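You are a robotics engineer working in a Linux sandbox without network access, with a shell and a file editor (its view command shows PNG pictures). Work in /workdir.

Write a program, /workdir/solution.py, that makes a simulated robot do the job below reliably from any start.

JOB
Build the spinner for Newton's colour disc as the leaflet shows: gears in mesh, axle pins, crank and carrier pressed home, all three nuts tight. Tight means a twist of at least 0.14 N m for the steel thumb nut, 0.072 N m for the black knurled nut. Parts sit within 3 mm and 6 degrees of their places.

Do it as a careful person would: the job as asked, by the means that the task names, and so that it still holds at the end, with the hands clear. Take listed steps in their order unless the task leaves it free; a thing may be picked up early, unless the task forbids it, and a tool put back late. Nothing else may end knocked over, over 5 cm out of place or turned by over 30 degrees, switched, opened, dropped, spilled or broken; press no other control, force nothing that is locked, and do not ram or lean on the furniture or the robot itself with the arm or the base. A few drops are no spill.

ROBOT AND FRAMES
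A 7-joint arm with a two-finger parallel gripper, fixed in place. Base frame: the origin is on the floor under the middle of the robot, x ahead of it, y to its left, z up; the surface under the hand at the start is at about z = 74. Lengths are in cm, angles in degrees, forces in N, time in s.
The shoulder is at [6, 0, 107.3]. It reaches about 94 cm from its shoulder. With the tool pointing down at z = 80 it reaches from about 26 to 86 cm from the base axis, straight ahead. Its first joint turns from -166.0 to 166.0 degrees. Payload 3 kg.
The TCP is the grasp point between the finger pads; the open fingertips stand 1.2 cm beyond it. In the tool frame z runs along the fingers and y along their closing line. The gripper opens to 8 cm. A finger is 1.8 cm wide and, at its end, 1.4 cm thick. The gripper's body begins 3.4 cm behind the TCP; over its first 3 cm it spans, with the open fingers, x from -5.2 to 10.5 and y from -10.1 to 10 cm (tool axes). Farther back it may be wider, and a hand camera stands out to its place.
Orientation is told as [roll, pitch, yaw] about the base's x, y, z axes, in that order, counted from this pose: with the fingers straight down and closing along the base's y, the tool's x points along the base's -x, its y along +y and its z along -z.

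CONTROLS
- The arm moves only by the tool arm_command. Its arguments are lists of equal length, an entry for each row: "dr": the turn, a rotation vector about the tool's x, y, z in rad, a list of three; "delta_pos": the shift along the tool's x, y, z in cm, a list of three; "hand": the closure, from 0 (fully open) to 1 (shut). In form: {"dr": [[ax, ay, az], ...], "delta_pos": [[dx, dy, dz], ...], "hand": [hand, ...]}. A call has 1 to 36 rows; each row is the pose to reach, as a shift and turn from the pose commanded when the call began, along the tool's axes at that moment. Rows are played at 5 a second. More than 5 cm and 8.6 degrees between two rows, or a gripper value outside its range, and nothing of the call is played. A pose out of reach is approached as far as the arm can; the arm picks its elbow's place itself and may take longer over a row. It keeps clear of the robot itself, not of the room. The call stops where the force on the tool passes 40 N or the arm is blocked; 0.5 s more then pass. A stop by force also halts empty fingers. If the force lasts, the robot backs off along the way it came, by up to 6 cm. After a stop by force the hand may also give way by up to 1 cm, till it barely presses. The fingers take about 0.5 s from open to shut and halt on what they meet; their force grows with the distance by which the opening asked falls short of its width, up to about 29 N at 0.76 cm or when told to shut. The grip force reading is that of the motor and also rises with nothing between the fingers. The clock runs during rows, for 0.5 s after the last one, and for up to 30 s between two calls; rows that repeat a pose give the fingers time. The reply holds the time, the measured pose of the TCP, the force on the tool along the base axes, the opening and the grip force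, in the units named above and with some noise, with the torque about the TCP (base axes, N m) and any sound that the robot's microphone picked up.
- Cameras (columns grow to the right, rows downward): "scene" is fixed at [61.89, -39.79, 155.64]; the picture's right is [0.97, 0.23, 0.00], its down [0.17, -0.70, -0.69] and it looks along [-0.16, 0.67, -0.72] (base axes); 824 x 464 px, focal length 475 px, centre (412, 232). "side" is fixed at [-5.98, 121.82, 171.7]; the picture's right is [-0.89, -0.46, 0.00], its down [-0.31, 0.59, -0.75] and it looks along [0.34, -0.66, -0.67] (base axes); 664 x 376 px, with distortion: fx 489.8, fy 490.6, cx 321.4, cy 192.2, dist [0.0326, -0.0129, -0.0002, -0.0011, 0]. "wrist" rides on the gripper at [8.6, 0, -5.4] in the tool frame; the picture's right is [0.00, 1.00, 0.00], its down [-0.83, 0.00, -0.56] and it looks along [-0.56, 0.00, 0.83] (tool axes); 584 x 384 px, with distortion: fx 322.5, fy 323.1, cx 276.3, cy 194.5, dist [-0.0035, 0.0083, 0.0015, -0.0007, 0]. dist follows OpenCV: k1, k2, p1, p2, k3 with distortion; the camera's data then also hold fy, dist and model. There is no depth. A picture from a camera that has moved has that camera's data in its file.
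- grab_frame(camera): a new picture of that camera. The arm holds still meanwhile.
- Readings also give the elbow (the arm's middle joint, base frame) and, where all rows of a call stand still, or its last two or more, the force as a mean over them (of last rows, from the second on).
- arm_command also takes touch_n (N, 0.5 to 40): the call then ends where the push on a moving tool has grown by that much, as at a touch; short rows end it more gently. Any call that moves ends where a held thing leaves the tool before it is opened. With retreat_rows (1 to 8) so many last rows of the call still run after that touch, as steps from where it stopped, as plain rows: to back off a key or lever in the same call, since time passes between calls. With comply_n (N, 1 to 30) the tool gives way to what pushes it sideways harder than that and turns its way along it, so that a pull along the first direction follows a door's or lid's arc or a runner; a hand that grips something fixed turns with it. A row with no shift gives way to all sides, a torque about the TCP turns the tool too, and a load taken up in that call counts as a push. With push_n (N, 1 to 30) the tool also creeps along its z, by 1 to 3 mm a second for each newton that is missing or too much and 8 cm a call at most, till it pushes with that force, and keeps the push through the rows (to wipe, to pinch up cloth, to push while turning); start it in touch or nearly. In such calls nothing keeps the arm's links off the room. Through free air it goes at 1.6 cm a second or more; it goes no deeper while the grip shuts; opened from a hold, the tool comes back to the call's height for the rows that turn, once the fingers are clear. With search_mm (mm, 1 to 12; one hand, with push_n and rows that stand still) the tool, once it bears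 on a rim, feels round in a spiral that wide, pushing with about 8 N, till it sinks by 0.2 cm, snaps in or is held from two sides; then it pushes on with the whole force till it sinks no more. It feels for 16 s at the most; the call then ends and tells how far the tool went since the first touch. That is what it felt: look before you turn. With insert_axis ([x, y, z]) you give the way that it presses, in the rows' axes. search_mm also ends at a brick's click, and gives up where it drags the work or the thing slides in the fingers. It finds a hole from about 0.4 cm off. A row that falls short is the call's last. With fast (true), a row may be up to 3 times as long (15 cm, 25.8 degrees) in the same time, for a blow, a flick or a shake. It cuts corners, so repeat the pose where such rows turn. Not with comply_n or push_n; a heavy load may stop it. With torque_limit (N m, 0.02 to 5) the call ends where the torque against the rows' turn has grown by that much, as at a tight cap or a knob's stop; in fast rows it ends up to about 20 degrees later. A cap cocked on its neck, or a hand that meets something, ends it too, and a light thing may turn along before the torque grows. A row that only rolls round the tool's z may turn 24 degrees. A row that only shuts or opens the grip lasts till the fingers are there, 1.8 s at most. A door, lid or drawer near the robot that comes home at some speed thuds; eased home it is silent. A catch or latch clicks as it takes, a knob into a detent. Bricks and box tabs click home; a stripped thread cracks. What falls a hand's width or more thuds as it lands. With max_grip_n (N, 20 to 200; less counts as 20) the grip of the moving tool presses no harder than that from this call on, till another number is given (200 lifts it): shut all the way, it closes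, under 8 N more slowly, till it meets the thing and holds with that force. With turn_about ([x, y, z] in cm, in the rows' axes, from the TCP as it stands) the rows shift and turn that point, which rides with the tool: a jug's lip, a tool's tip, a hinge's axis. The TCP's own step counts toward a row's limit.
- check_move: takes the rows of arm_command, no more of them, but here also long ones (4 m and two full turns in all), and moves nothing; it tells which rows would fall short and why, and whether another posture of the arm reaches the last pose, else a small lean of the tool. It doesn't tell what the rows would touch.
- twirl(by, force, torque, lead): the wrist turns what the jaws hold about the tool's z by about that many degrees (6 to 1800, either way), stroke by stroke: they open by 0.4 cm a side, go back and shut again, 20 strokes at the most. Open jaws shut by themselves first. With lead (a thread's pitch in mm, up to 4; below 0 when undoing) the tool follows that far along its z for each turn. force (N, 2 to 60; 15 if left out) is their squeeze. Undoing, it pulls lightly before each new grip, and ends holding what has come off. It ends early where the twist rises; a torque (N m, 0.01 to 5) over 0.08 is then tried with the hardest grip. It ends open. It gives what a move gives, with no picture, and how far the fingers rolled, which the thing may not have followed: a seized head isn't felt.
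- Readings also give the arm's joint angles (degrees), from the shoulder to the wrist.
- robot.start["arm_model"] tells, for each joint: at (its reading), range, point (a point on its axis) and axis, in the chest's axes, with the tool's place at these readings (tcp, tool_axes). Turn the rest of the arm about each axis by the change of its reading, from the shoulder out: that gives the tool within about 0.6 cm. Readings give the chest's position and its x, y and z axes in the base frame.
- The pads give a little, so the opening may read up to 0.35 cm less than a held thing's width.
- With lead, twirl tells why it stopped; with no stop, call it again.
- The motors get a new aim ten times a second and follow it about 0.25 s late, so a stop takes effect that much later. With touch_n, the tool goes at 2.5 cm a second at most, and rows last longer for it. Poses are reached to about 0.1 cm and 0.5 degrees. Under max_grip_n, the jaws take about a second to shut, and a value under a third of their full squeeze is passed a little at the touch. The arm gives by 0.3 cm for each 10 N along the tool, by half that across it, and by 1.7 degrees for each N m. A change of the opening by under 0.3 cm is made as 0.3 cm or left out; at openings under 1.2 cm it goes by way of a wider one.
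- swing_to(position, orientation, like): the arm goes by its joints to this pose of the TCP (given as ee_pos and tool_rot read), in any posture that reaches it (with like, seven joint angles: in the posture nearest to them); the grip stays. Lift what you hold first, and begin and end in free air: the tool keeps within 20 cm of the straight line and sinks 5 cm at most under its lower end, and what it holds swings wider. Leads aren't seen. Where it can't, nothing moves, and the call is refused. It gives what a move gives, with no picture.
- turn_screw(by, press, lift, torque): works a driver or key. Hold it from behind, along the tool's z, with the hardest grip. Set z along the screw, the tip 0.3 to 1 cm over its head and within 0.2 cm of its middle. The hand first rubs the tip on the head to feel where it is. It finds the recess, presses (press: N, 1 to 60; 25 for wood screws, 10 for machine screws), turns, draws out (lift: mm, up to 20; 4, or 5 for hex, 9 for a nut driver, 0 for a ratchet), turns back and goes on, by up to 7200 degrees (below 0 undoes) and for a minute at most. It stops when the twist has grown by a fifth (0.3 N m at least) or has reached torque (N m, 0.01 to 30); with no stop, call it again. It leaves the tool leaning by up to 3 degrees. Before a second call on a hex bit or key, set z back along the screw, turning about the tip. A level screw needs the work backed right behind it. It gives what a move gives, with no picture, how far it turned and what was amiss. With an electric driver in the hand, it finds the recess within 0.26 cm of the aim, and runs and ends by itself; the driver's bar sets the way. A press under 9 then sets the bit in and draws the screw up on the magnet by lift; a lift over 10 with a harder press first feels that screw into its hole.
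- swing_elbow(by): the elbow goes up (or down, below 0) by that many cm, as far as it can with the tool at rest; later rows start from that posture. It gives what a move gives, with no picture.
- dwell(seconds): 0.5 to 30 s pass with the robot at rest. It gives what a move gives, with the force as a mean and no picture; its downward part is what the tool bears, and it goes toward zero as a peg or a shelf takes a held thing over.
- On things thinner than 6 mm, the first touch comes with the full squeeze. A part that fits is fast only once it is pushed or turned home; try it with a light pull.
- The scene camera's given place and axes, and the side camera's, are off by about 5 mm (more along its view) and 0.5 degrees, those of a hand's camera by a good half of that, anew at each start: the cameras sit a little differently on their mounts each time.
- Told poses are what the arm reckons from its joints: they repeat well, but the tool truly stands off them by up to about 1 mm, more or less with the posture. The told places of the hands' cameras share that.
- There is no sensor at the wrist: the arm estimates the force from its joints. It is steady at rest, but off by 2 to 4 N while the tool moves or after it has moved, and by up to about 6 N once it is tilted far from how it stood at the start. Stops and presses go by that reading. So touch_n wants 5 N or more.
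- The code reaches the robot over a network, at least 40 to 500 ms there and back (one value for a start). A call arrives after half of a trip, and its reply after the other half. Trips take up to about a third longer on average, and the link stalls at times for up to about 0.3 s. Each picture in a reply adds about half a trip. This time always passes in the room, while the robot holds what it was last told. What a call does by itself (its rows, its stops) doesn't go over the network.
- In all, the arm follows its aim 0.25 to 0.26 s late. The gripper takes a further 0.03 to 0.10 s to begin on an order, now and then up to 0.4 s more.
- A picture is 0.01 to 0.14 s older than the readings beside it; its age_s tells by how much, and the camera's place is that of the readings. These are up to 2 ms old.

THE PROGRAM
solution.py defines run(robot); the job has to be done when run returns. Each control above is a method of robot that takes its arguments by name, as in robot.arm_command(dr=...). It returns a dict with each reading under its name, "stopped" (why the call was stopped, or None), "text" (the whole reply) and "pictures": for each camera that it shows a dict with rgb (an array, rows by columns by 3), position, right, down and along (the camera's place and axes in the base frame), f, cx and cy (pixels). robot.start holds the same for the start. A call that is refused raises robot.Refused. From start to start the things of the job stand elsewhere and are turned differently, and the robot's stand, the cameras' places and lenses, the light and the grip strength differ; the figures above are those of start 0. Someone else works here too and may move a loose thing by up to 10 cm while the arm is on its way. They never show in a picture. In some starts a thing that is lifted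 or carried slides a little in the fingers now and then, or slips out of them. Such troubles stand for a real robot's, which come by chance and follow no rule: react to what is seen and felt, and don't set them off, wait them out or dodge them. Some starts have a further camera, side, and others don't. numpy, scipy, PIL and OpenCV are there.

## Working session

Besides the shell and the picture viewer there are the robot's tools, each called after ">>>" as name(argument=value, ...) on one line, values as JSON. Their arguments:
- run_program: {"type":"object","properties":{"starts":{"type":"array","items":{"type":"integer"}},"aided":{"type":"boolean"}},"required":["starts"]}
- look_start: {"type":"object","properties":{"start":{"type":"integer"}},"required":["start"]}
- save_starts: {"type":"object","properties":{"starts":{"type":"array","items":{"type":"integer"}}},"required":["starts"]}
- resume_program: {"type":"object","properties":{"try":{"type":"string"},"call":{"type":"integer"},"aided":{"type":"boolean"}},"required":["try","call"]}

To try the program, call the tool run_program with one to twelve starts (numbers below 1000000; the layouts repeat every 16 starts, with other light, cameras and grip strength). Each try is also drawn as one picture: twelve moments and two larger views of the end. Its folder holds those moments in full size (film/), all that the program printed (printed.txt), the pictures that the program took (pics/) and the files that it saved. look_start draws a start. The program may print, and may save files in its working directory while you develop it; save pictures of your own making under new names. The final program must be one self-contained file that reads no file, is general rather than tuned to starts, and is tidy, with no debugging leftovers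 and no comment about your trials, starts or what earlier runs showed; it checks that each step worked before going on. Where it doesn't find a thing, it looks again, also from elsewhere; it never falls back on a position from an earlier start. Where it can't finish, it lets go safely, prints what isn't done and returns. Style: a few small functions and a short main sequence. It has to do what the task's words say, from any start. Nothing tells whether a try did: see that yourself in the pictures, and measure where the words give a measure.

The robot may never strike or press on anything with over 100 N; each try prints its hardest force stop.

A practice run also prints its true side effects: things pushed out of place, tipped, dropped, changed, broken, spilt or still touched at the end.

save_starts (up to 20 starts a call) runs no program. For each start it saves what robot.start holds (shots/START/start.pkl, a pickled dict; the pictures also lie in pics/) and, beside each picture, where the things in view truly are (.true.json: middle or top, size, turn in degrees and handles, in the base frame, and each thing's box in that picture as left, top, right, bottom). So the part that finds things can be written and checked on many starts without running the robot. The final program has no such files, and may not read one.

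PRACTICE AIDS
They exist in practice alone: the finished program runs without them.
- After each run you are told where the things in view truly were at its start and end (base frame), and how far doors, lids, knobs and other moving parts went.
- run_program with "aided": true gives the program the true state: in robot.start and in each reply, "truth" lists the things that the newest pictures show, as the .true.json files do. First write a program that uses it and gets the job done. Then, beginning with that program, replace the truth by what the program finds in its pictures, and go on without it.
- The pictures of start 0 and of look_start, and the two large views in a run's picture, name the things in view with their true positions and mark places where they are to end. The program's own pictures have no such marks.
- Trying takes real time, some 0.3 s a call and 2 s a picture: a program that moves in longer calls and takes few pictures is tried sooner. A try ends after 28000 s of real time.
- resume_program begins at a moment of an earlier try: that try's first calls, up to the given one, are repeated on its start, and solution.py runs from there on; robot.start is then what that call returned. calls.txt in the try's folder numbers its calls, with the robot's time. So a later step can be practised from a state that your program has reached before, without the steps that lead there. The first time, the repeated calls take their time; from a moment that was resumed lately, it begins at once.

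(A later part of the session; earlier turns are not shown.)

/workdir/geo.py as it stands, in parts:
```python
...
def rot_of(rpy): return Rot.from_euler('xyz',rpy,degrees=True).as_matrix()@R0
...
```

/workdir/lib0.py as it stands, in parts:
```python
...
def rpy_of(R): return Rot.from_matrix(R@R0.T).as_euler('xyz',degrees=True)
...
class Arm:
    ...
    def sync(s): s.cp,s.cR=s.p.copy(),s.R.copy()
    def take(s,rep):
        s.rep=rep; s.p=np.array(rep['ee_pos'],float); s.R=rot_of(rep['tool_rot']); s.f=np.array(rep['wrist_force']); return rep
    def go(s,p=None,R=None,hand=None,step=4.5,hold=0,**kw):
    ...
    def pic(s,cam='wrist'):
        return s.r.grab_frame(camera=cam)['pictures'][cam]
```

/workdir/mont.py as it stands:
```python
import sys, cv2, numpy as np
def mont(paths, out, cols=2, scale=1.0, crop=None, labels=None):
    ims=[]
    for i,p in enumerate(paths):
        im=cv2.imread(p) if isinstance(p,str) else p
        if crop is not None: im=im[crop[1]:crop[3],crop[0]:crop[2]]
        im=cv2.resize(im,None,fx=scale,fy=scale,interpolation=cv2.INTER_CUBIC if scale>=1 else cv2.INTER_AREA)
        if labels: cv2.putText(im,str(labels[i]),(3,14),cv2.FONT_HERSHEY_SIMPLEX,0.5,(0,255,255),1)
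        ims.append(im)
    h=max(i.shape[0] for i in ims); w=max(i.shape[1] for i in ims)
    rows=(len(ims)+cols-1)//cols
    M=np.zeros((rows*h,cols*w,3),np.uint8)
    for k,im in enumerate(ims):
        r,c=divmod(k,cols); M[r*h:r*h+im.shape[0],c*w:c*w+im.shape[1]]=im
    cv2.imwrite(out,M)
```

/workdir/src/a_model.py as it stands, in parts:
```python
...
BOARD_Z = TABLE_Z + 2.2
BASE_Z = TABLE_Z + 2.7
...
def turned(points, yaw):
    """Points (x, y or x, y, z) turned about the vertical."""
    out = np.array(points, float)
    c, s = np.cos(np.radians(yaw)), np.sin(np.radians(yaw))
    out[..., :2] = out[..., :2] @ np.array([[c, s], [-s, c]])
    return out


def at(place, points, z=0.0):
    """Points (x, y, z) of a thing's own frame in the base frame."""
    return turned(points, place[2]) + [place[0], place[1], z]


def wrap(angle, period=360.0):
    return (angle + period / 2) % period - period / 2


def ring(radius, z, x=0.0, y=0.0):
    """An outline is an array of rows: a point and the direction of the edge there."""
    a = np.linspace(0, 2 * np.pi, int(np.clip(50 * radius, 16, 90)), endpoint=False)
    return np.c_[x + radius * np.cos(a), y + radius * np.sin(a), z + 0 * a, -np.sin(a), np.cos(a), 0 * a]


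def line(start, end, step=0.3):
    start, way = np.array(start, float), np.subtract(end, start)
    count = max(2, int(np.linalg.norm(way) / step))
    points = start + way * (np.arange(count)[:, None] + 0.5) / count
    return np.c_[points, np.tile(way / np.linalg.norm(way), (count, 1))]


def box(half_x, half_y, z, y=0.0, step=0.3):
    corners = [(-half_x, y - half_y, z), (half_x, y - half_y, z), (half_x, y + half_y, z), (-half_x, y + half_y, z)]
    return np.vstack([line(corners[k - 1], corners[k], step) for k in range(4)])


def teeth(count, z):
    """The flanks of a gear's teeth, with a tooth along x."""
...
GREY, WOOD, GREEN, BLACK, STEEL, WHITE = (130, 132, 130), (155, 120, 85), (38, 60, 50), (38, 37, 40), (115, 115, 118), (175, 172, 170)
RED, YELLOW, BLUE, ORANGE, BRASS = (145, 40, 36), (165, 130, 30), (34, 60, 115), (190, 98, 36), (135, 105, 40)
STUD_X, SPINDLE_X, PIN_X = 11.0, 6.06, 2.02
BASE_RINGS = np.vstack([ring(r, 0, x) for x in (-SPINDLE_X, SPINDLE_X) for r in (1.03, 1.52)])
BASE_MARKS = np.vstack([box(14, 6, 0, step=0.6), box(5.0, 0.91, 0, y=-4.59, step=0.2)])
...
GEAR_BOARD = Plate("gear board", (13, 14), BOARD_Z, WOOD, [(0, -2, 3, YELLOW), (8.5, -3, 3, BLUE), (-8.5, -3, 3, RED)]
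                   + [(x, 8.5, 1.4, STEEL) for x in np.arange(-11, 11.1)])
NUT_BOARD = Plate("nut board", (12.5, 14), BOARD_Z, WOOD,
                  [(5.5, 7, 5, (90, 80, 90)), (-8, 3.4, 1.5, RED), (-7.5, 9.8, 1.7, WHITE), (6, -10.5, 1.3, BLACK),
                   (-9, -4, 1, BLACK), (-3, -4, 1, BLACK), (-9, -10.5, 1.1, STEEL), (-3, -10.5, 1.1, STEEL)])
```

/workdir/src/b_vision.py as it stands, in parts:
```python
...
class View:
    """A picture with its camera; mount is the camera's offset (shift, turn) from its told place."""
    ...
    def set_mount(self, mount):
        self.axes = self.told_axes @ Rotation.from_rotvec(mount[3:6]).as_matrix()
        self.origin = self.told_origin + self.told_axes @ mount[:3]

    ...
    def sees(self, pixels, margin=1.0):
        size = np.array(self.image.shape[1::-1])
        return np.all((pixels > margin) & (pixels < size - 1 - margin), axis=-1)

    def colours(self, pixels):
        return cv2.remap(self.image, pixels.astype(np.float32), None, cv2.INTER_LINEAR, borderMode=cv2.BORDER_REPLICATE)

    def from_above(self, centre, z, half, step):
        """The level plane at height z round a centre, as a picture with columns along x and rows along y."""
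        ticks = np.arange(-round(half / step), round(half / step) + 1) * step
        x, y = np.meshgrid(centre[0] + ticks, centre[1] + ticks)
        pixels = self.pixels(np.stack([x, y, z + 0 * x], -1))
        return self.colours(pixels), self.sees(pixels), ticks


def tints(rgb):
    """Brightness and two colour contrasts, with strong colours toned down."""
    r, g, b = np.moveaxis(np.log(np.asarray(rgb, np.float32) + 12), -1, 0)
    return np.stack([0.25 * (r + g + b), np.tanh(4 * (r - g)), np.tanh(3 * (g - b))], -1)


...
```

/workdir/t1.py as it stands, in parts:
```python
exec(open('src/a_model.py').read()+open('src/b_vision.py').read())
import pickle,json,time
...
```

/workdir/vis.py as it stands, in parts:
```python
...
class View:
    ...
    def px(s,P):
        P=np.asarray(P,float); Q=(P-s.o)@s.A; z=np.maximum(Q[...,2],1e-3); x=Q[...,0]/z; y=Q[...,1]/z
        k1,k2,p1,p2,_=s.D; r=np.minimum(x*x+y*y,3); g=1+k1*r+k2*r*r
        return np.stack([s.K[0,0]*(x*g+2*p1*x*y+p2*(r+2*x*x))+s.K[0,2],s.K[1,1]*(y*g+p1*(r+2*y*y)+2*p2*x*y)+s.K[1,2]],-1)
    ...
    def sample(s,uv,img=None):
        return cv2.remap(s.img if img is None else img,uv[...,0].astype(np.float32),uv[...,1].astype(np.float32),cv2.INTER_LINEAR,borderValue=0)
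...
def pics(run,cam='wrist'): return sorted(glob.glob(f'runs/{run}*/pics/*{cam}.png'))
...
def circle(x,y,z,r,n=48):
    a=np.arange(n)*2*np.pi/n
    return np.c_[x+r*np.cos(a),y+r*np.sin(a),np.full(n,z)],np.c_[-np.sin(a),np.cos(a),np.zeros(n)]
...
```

```bash
cd /workdir; cat >> src/a_model.py <<'E'


@dataclass
class Face:
    """A level face to look for: its height, outline, points that show its colour, and the turn after which it repeats."""
    z: float
    outline: np.ndarray
    skin: np.ndarray
    colour: tuple
    period: float = 0.0


def round_face(z, radius, bore, colour):
    outline = np.vstack([ring(radius, z), ring(bore, z)]) if bore else ring(radius, z)
    return Face(z, outline, ring((radius + max(bore, 0.3)) / 2, z), colour)


def gear_face(count, z, colour):
    return Face(z, teeth(count, z), ring(0.1 * count - 0.45, z), colour, 360 / count)


def bridge_face(z):
    holes = [ring(r, z, side * x) for side in (-1, 1) for x, r in ((PIN_X, 0.32), (SPINDLE_X, 0.63), (STUD_X, 0.33))]
    skin = np.vstack([line((-12, y, z), (12, y, z), 1.0) for y in (-1, 1)])
    return Face(z, np.vstack([box(12.3, 1.4, z)] + holes), skin, STEEL, 180)


def crank_face(z):
    nose = ring(0.88, z)
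    sides = [line((-3.6, y, z), (0, y, z), 0.2) for y in (-0.88, 0.88)]
    return Face(z, np.vstack([nose[nose[:, 0] > 0]] + sides), line((-2.2, 0, z), (0.5, 0, z)), RED, 360)


def disc_face(z):
    hub = round_face(z, 1.15, 0.3, BLACK)
    return Face(z, np.vstack([hub.outline, ring(4.9, z - 0.87)]), hub.skin, BLACK)


@dataclass
class Part:
    name: str
    board: Plate
    home: tuple         # its place on the board
    face: Face
    width: float        # where it is gripped
    grip_z: float       # height of the TCP in the grip
    seat_x: float       # its place along the base
    seat_z: float       # how much higher it sits on the base than on the board
    travel: float       # the way from first touch to seat


PINS = [Part("axle pin", GEAR_BOARD, (x, -10.5), round_face(1.2, 0.7, 0, STEEL), 0.6, 2.55, seat, 0, 1.6)
        for x, seat in ((-3.5, PIN_X), (-9.5, -PIN_X))]
DISC_SPINDLE = Part("disc spindle", GEAR_BOARD, (9, -10.5), gear_face(12, 2.05, WHITE), 0.8, 5.0, SPINDLE_X, 0, 1.7)
SPACER = Part("spacer", GEAR_BOARD, (2.5, -10.5), round_face(0.95, 0.7, 0.33, ORANGE), 1.4, 1.42, -PIN_X, 1.2, 3.95)
BLUE_GEAR = Part("blue gear", GEAR_BOARD, (8.5, -3), gear_face(28, 1.6, BLUE), 2.65, 3.0, PIN_X, 0.4, 3.95)
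YELLOW_GEAR = Part("yellow gear", GEAR_BOARD, (0, -2), gear_face(28, 1.6, YELLOW), 2.65, 3.0, -PIN_X, 1.4, 2.95)
CRANK_SPINDLE = Part("crank spindle", GEAR_BOARD, (-8.5, -3), gear_face(28, 3.95, RED), 0.8, 5.5, -SPINDLE_X, 0, 1.7)
PILLARS = [Part("pillar", NUT_BOARD, (x, -4), round_face(4.6, 0.8, 0.33, BLACK), 1.6, 3.9, seat, 0, 6.6)
           for x, seat in ((-9, STUD_X), (-3, -STUD_X))]
BRIDGE = Part("bridge", GEAR_BOARD, (0, 8.5), bridge_face(1.6), 2.8, 1.6, 0, 3.6, 3.0)
BUSHES = [Part("bush", NUT_BOARD, (x, -4), round_face(1.35, 1.0, 0.41, BRASS), 2.0, 1.92, seat, 4.65, 2.95)
          for x, seat in ((3, SPINDLE_X), (9, -SPINDLE_X))]
THUMB_NUTS = [Part("thumb nut", NUT_BOARD, (x, -10.5), round_face(1.38, 1.1, 0.32, STEEL), 2.2, 1.6, seat, 5.2, 1.4)
              for x, seat in ((-9, STUD_X), (-3, -STUD_X))]
CRANK = Part("crank", NUT_BOARD, (-6.3, 3.4), crank_face(2.05), 1.8, 2.0, -SPINDLE_X, 6.1, 1.5)
CARRIER = Part("carrier", NUT_BOARD, (-7.5, 9.8), round_face(2.2, 1.7, 0, WHITE), 0.55, 3.55, SPINDLE_X, 6.1, 1.5)
DISC = Part("colour disc", NUT_BOARD, (5.5, 7), disc_face(2.18), 2.3, 2.65, SPINDLE_X, 7.3, 2.5)
BLACK_NUT = Part("black nut", NUT_BOARD, (6, -10.5), round_face(1.38, 1.3, 0.32, BLACK), 2.6, 1.6, SPINDLE_X, 9.5, 1.3)
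E
cat >> src/b_vision.py <<'E'


def stamp(points, weights, step):
    """Weighted points (x, y) as a filter kernel."""
    half = int(np.abs(points).max() / step) + 2
    kernel = np.zeros((2 * half + 1, 2 * half + 1), np.float32)
    cells = np.rint(points / step).astype(int) + half
    np.add.at(kernel, (cells[:, 1], cells[:, 0]), weights / len(points))
    return kernel


def edge_field(top):
    """For each cell the doubled direction of its colour edge as a vector, of length 1 at a clear edge."""
    soft = cv2.GaussianBlur(np.log(top + 15), (0, 0), 0.9)
    gx, gy = (cv2.Sobel(soft, cv2.CV_32F, *order) / 8 for order in ((1, 0), (0, 1)))
    power = (gx * gx + gy * gy).sum(-1) + 0.04 ** 2
    return (gy * gy - gx * gx).sum(-1) / power, -2 * (gx * gy).sum(-1) / power


def match_face(view, face, z, centre, reach, yaws=(0,)):
    """The best place for a face within reach of a centre, when its part stands at height z, and its score."""
    level = z + face.z
    step = float(np.clip(np.linalg.norm(view.origin - [*centre[:2], level]) / view.lens[0, 0], 0.035, 0.15))
    top, seen, ticks = view.from_above(centre, level, reach + np.abs(face.outline[:, :2]).max() + 0.6, step)
    field = [part * seen for part in edge_field(top)]
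    likeness = np.exp(-((tints(top) - tints(face.colour)) ** 2 * [1.2, 2.5, 2.5]).sum(-1)) * seen
    outside = np.hypot(*np.meshgrid(ticks, ticks)) > reach
    best = (np.r_[centre[:2], 0], -1.0)
    for yaw in yaws:
        points = at((*centre[:2], yaw), face.outline[:, :3], z) - view.origin
        points = (view.origin + points * (level - view.origin[2]) / points[:, 2:])[:, :2] - centre[:2]
        doubled = 2 * (np.arctan2(face.outline[:, 4], face.outline[:, 3]) + np.radians(yaw))
        edges = sum(cv2.filter2D(f, -1, stamp(points, w(doubled), step)) for f, w in zip(field, (np.cos, np.sin)))
        colour = cv2.filter2D(likeness.astype(np.float32), -1, stamp(turned(face.skin[:, :2], yaw), 1.0, step))
        scores = np.where(outside, -1, edges * np.sqrt(np.maximum(colour, 0)))
        row, column = np.unravel_index(scores.argmax(), scores.shape)
        if scores[row, column] > best[1]:
            best = (np.array([centre[0] + ticks[column], centre[1] + ticks[row], yaw]), float(scores[row, column]))
    return best


def nearest_edges(view, outline, place, z, window):
    """For each outline point: the strongest edge across it within a window of pixels, the normal, and if there is one."""
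    points = at(place, outline[:, :3], z)
    pixels = view.pixels(points)
    along = view.pixels(points + 0.01 * turned(outline[:, 3:], place[2])) - pixels
    along /= np.linalg.norm(along, axis=1, keepdims=True) + 1e-12
    across = np.c_[along[:, 1], -along[:, 0]]
    offsets = np.arange(-window - 2, window + 2.01, 0.25)
    grid = pixels[:, None] + across[:, None] * offsets[None, :, None]
    profile = sum(view.colours(grid + k * along[:, None]) for k in (-0.7, 0, 0.7)) / 3
    slope = 4 * np.linalg.norm(ndimage.gaussian_filter1d(profile, 2.5, axis=1, order=1), axis=2)[:, 7:-7]
    peak, rows = slope[:, 1:-1].argmax(1) + 1, np.arange(len(points))
    before, here, after = (slope[rows, peak + k] for k in (-1, 0, 1))
    shift = offsets[7:-7][peak] + 0.25 * np.clip((before - after) / np.minimum(2 * (before - 2 * here + after), -1e-6), -1, 1)
    good = (here >= np.maximum(before, after)) & (here > 3) & view.sees(pixels, window + 2)
    return pixels + across * shift[:, None], across, good


def misfit(view, outline, place, z, edges):
    pixels, across, good = edges
    return ((view.pixels(at(place, outline[:, :3], z)) - pixels) * across).sum(1)[good]


def fit_outline(view, outline, place, z, windows=(2, 1.5)):
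    """A place refined on the edges of an outline, and the share of the outline that lies on edges."""
    place = np.array(place, float)
    for window in windows:
        edges, start = nearest_edges(view, outline, place, z, window), place
        place = least_squares(lambda p: np.r_[misfit(view, outline, p, z, edges), (p - start) * [1, 1, 0.2]],
                              start, loss="cauchy", f_scale=window / 4).x
    return place, float(np.sum(abs(misfit(view, outline, place, z, edges)) < 0.8)) / len(outline)


def find_face(view, face, z, centre, reach, yaws=None):
    """The exact place of a face near a centre, and its score."""
    if yaws is None:
        yaws = np.arange(0, face.period, min(face.period / 8, 4)) if face.period else (0,)
    place, score = match_face(view, face, z, np.asarray(centre, float), reach, yaws)
    return fit_outline(view, face.outline, place, z)[0], score


def fit_mount(views, place):
    """The hand camera's offset and the base's place that agree best with views of the bare base."""
    outline, guess = np.vstack([BASE_RINGS, BASE_MARKS]), np.r_[np.zeros(6), place]
    own = [fit_outline(v, outline, match_base(v, place, 1.5, 3)[0], BASE_Z, (4, 2, 1.5))[0] for v in views]
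    edges = [nearest_edges(v, outline, p, BASE_Z, 1.5) for v, p in zip(views, own)]

    def errors(values):
        for view in views:
            view.set_mount(values[:6])
        return np.concatenate([misfit(v, outline, values[6:], BASE_Z, e) for v, e in zip(views, edges)]
                              + [values[:3] / 0.5, values[3:6] / 0.005])
    for scale in (5, 1, 0.3):
        fit = least_squares(errors, guess, loss="cauchy", f_scale=scale, x_scale="jac")
        guess = fit.x
    return guess[:6], guess[6:], float(np.median(abs(fit.fun)))


def match_base(view, place, reach, turn):
    """The base's place by its rim and label, within a reach and a turn of where it was."""
    skin = np.vstack([line((-13, y, 0), (13, y, 0), 1.0) for y in (-3.3, 4.5)])
    return match_face(view, Face(0, BASE_MARKS, skin, GREEN), BASE_Z, place, reach, place[2] + np.arange(-turn, turn + 0.1, 0.5))
E
cat > t2.py <<'E'
exec(open('src/a_model.py').read()+open('src/b_vision.py').read())
import vis,time,json
np.set_printoptions(precision=2,suppress=True,linewidth=200)
f=vis.pics('004')[1:]
def load(png,m=np.zeros(6)):
    c=json.load(open(png.replace('.png','.json'))); c['rgb']=cv2.imread(png)[:,:,::-1].copy(); return View(c,m)
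for ids in ([0,2,4],[1,3,5],[0,1,2,3,4,5],[6,8,10]):
    t=time.time(); m,b,e=fit_mount([load(f[i]) for i in ids],np.array([50.9,39.4,26])); print(m[:3],np.degrees(m[3:]),b,e,time.time()-t)
m=np.load('p4.npy')[:6]
A=np.r_[at((20.049,61.292,-50.42),[0,2,0])[:2],-50.42]; B=np.r_[at((67.87,16.87,-56.6),[3,4,0])[:2],-56.6]
for P in [*PINS,DISC_SPINDLE,SPACER,BLUE_GEAR,YELLOW_GEAR,CRANK_SPINDLE,*PILLARS,BRIDGE,*BUSHES,*THUMB_NUTS,CRANK,CARRIER,DISC,BLACK_NUT]:
    Bd=A if P.board is GEAR_BOARD else B; c=at(Bd,[*P.home,0]); o=''
    for i in range(13,33):
        v=load(f[i],m); q=c+[0,0,BOARD_Z+P.face.z]; u=v.pixels(q); d=q-v.origin
        if v.sees(u,25) and u[1]<280 and np.linalg.norm(d)<26 and -d[2]/np.linalg.norm(d)>.62:
            p,s=find_face(v,P.face,BOARD_Z,c,2.5); l=turned(p[:2]-c[:2],-Bd[2])
            o+=' | %.2f %.2f %.2f'%(s,*l)+(' %.1f'%wrap(p[2]-Bd[2],P.face.period) if P.face.period else '')
    print(P.name,o)
E
python3 t2.py
```

```text
[ 0.19  0.22 -0.3 ] [-0.08 -0.01 -0.44] [50.68 39.6  27.48] 0.1738409235877852 3.8452727794647217
[ 0.16  0.22 -0.34] [-0.06  0.02  0.01] [50.68 39.61 27.07] 0.12633891994110846 3.6250832080841064
[ 0.22  0.2  -0.32] [-0.13 -0.17  0.03] [50.68 39.6  26.98] 0.16352447445844623 7.615481615066528
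[ 0.19  0.07 -0.32] [-0.41 -0.02 -0.03] [50.68 39.59 27.11] 0.09989827674418342 2.0886361598968506
axle pin  | 0.62 -0.00 0.02 | 0.59 -0.01 0.02 | 0.56 0.06 -0.02 | 0.47 0.02 0.00
axle pin  | 0.63 0.01 0.01 | 0.56 -0.01 0.04 | 0.61 0.00 0.02 | 0.56 -0.00 -0.06 | 0.45 0.03 0.01
disc spindle  | 0.70 0.01 -0.04 14.9 | 0.73 0.02 0.00 -14.9 | 0.74 0.06 -0.04 -14.9 | 0.77 0.00 0.00 -15.0
spacer  | 0.84 0.00 0.00 | 0.88 -0.02 -0.01 | 0.88 -0.03 0.01 | 0.88 0.03 0.03 | 0.89 0.06 -0.04 | 0.82 0.02 -0.02
blue gear  | 0.58 -0.03 -0.00 -0.1 | 0.49 0.01 0.01 -0.0 | 0.73 0.02 -0.02 -0.1
yellow gear  | 0.69 -0.03 0.02 -0.0 | 0.61 -0.01 -0.00 -0.1 | 0.71 -0.00 -0.07 -0.0 | 0.72 0.02 -0.01 -0.1
crank spindle  | 0.59 -0.03 0.07 -0.0 | 0.86 -0.00 -0.07 -0.0 | 0.58 -0.01 0.00 -0.0
pillar  | 0.93 -0.07 -0.00
pillar  | 0.87 0.10 -0.07 | 0.83 -0.11 0.00
bridge  | 0.53 0.02 -0.02 -0.2
bush  | 0.83 0.07 -0.06
bush  | 0.79 0.06 -0.06
thumb nut  | 0.90 0.05 -0.03 | 0.79 0.06 -0.04
thumb nut  | 0.90 0.06 0.00 | 0.88 0.02 -0.02 | 0.88 0.04 -0.05 | 0.92 0.11 -0.03
crank  | 0.75 -0.17 0.04 -0.3
carrier 
colour disc 
black nut  | 0.84 0.02 0.02 | 0.89 0.05 -0.03 | 0.87 0.05 -0.03
```

```bash
cd /workdir; cat lib0.py > solution.py; cat >> solution.py <<'E'
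def run(robot):
    a=Arm(robot); c=robot.start['pictures']['scene']
    p=np.array(c['position'])+50*np.array(c['along'])+np.array(c['down'])*6
    v=np.array(c['position'])-(p+[0,0,5]); v/=np.linalg.norm(v)
    z=np.array([0,0,-1.]); z-=v*(z@v); z/=np.linalg.norm(z)
    for k,y in enumerate((-v,np.cross(v,z))):
        R=np.c_[np.cross(y,z),y,z]
        try:
            rep=a.take(robot.swing_to(position=list(p),orientation=list(rpy_of(R)))); a.sync()
            a.go(hand=.75*k); a.pic('scene'); print(list(a.p),a.rep['tool_rot'])
        except robot.Refused as e: print(e)
E
```

```text
(no output)
```

>>> run_program(starts=[3])

```text
start 3: the program ran to its end; ended at 9 s after 6 calls; force stops 0; side effects: none; picture: runs/007_start3/film.png
truly, at the start (base frame, cm): spinner base middle [46.3, 43.3, 78.6], turned 64.0 degrees; pillar middle [55.8, 20.0, 78.5], turned -131.0 degrees; flanged bush middle [64.9, 12.1, 76.9], turned -131.0 degrees; pillar middle [60.3, 16.1, 78.5], turned -131.0 degrees; flanged bush middle [69.4, 8.2, 76.9], turned -131.0 degrees; orange spacer middle [16.4, 54.3, 76.7], turned -146.0 degrees; crank spindle middle [16.6, 67.6, 79.1], turned -56.0 degrees; disc spindle middle [20.0, 48.9, 79.1], turned -56.0 degrees; blue double gear middle [26.0, 53.5, 77.9], turned -56.0 degrees; yellow double gear middle [22.1, 61.1, 77.9], turned -56.0 degrees; bridge bar middle [30.8, 66.9, 77.5], turned -56.0 degrees; colour disc middle [74.0, 18.8, 77.8], turned -131.0 degrees; axle pin middle [9.8, 64.3, 78.0], turned -146.0 degrees; steel thumb nut middle [51.5, 15.1, 76.9], turned -131.0 degrees; axle pin middle [13.1, 59.3, 78.0], turned -146.0 degrees; steel thumb nut middle [56.1, 11.2, 76.9], turned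 -131.0 degrees
truly, at the end (base frame, cm): spinner base middle [46.3, 43.3, 78.6], turned 64.0 degrees; pillar middle [55.8, 20.0, 78.5], turned -131.0 degrees; flanged bush middle [64.9, 12.1, 76.9], turned -131.0 degrees; pillar middle [60.3, 16.1, 78.5], turned -131.0 degrees; flanged bush middle [69.4, 8.2, 76.9], turned -131.0 degrees; orange spacer middle [16.4, 54.3, 76.7], turned -146.0 degrees; crank spindle middle [16.6, 67.6, 79.1], turned -56.0 degrees; disc spindle middle [20.0, 48.9, 79.1], turned -56.0 degrees; blue double gear middle [26.0, 53.5, 77.9], turned -56.0 degrees; yellow double gear middle [22.1, 61.1, 77.9], turned -56.0 degrees; bridge bar middle [30.8, 66.9, 77.5], turned -56.0 degrees; colour disc middle [74.0, 18.8, 77.8], turned -131.0 degrees; axle pin middle [9.8, 64.3, 78.0], turned -146.0 degrees; steel thumb nut middle [51.5, 15.1, 76.9], turned -131.0 degrees; axle pin middle [13.1, 59.3, 78.0], turned -146.0 degrees; steel thumb nut middle [56.1, 11.2, 76.9], turned -131.0 degrees
[np.float64(45.51), np.float64(-4.58), np.float64(115.78)] [-55.1, -0.1, 12.3]
[np.float64(45.54), np.float64(-4.6), np.float64(115.81)] [0.2, -55.0, -77.9]
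```

```bash
cd /workdir; cat > m4.py <<'E'
from vis import *
from geo import rot_of
from mont import mont
f=pics('007','scene')[1:]; T=[]
for k,(p,r) in enumerate([([45.51,-4.58,115.78],[-55.1,-.1,12.3]),([45.54,-4.6,115.81],[.2,-55,-77.9])]):
    v=load(f[k]); R=rot_of(r); S=26
    U,Z=np.meshgrid(np.arange(-14,14,1/S),np.arange(-24,4,1/S))
    P=np.array(p)+U[...,None]*R[:,k]+Z[...,None]*R[:,2]
    im=np.clip(255*(v.sample(v.px(P))/255)**.7,0,255).astype(np.uint8)[:,:,::-1].copy()
    for u in range(-14,14,2):
        for z in range(-24,4,2): cv2.circle(im,((u+14)*S,(z+24)*S),2,(0,0,255) if u==0 or z==0 else (0,200,0),-1)
    T.append(im)
mont(T,'v/m.png',2)
E
python3 m4.py
```

```text
(no output)
```

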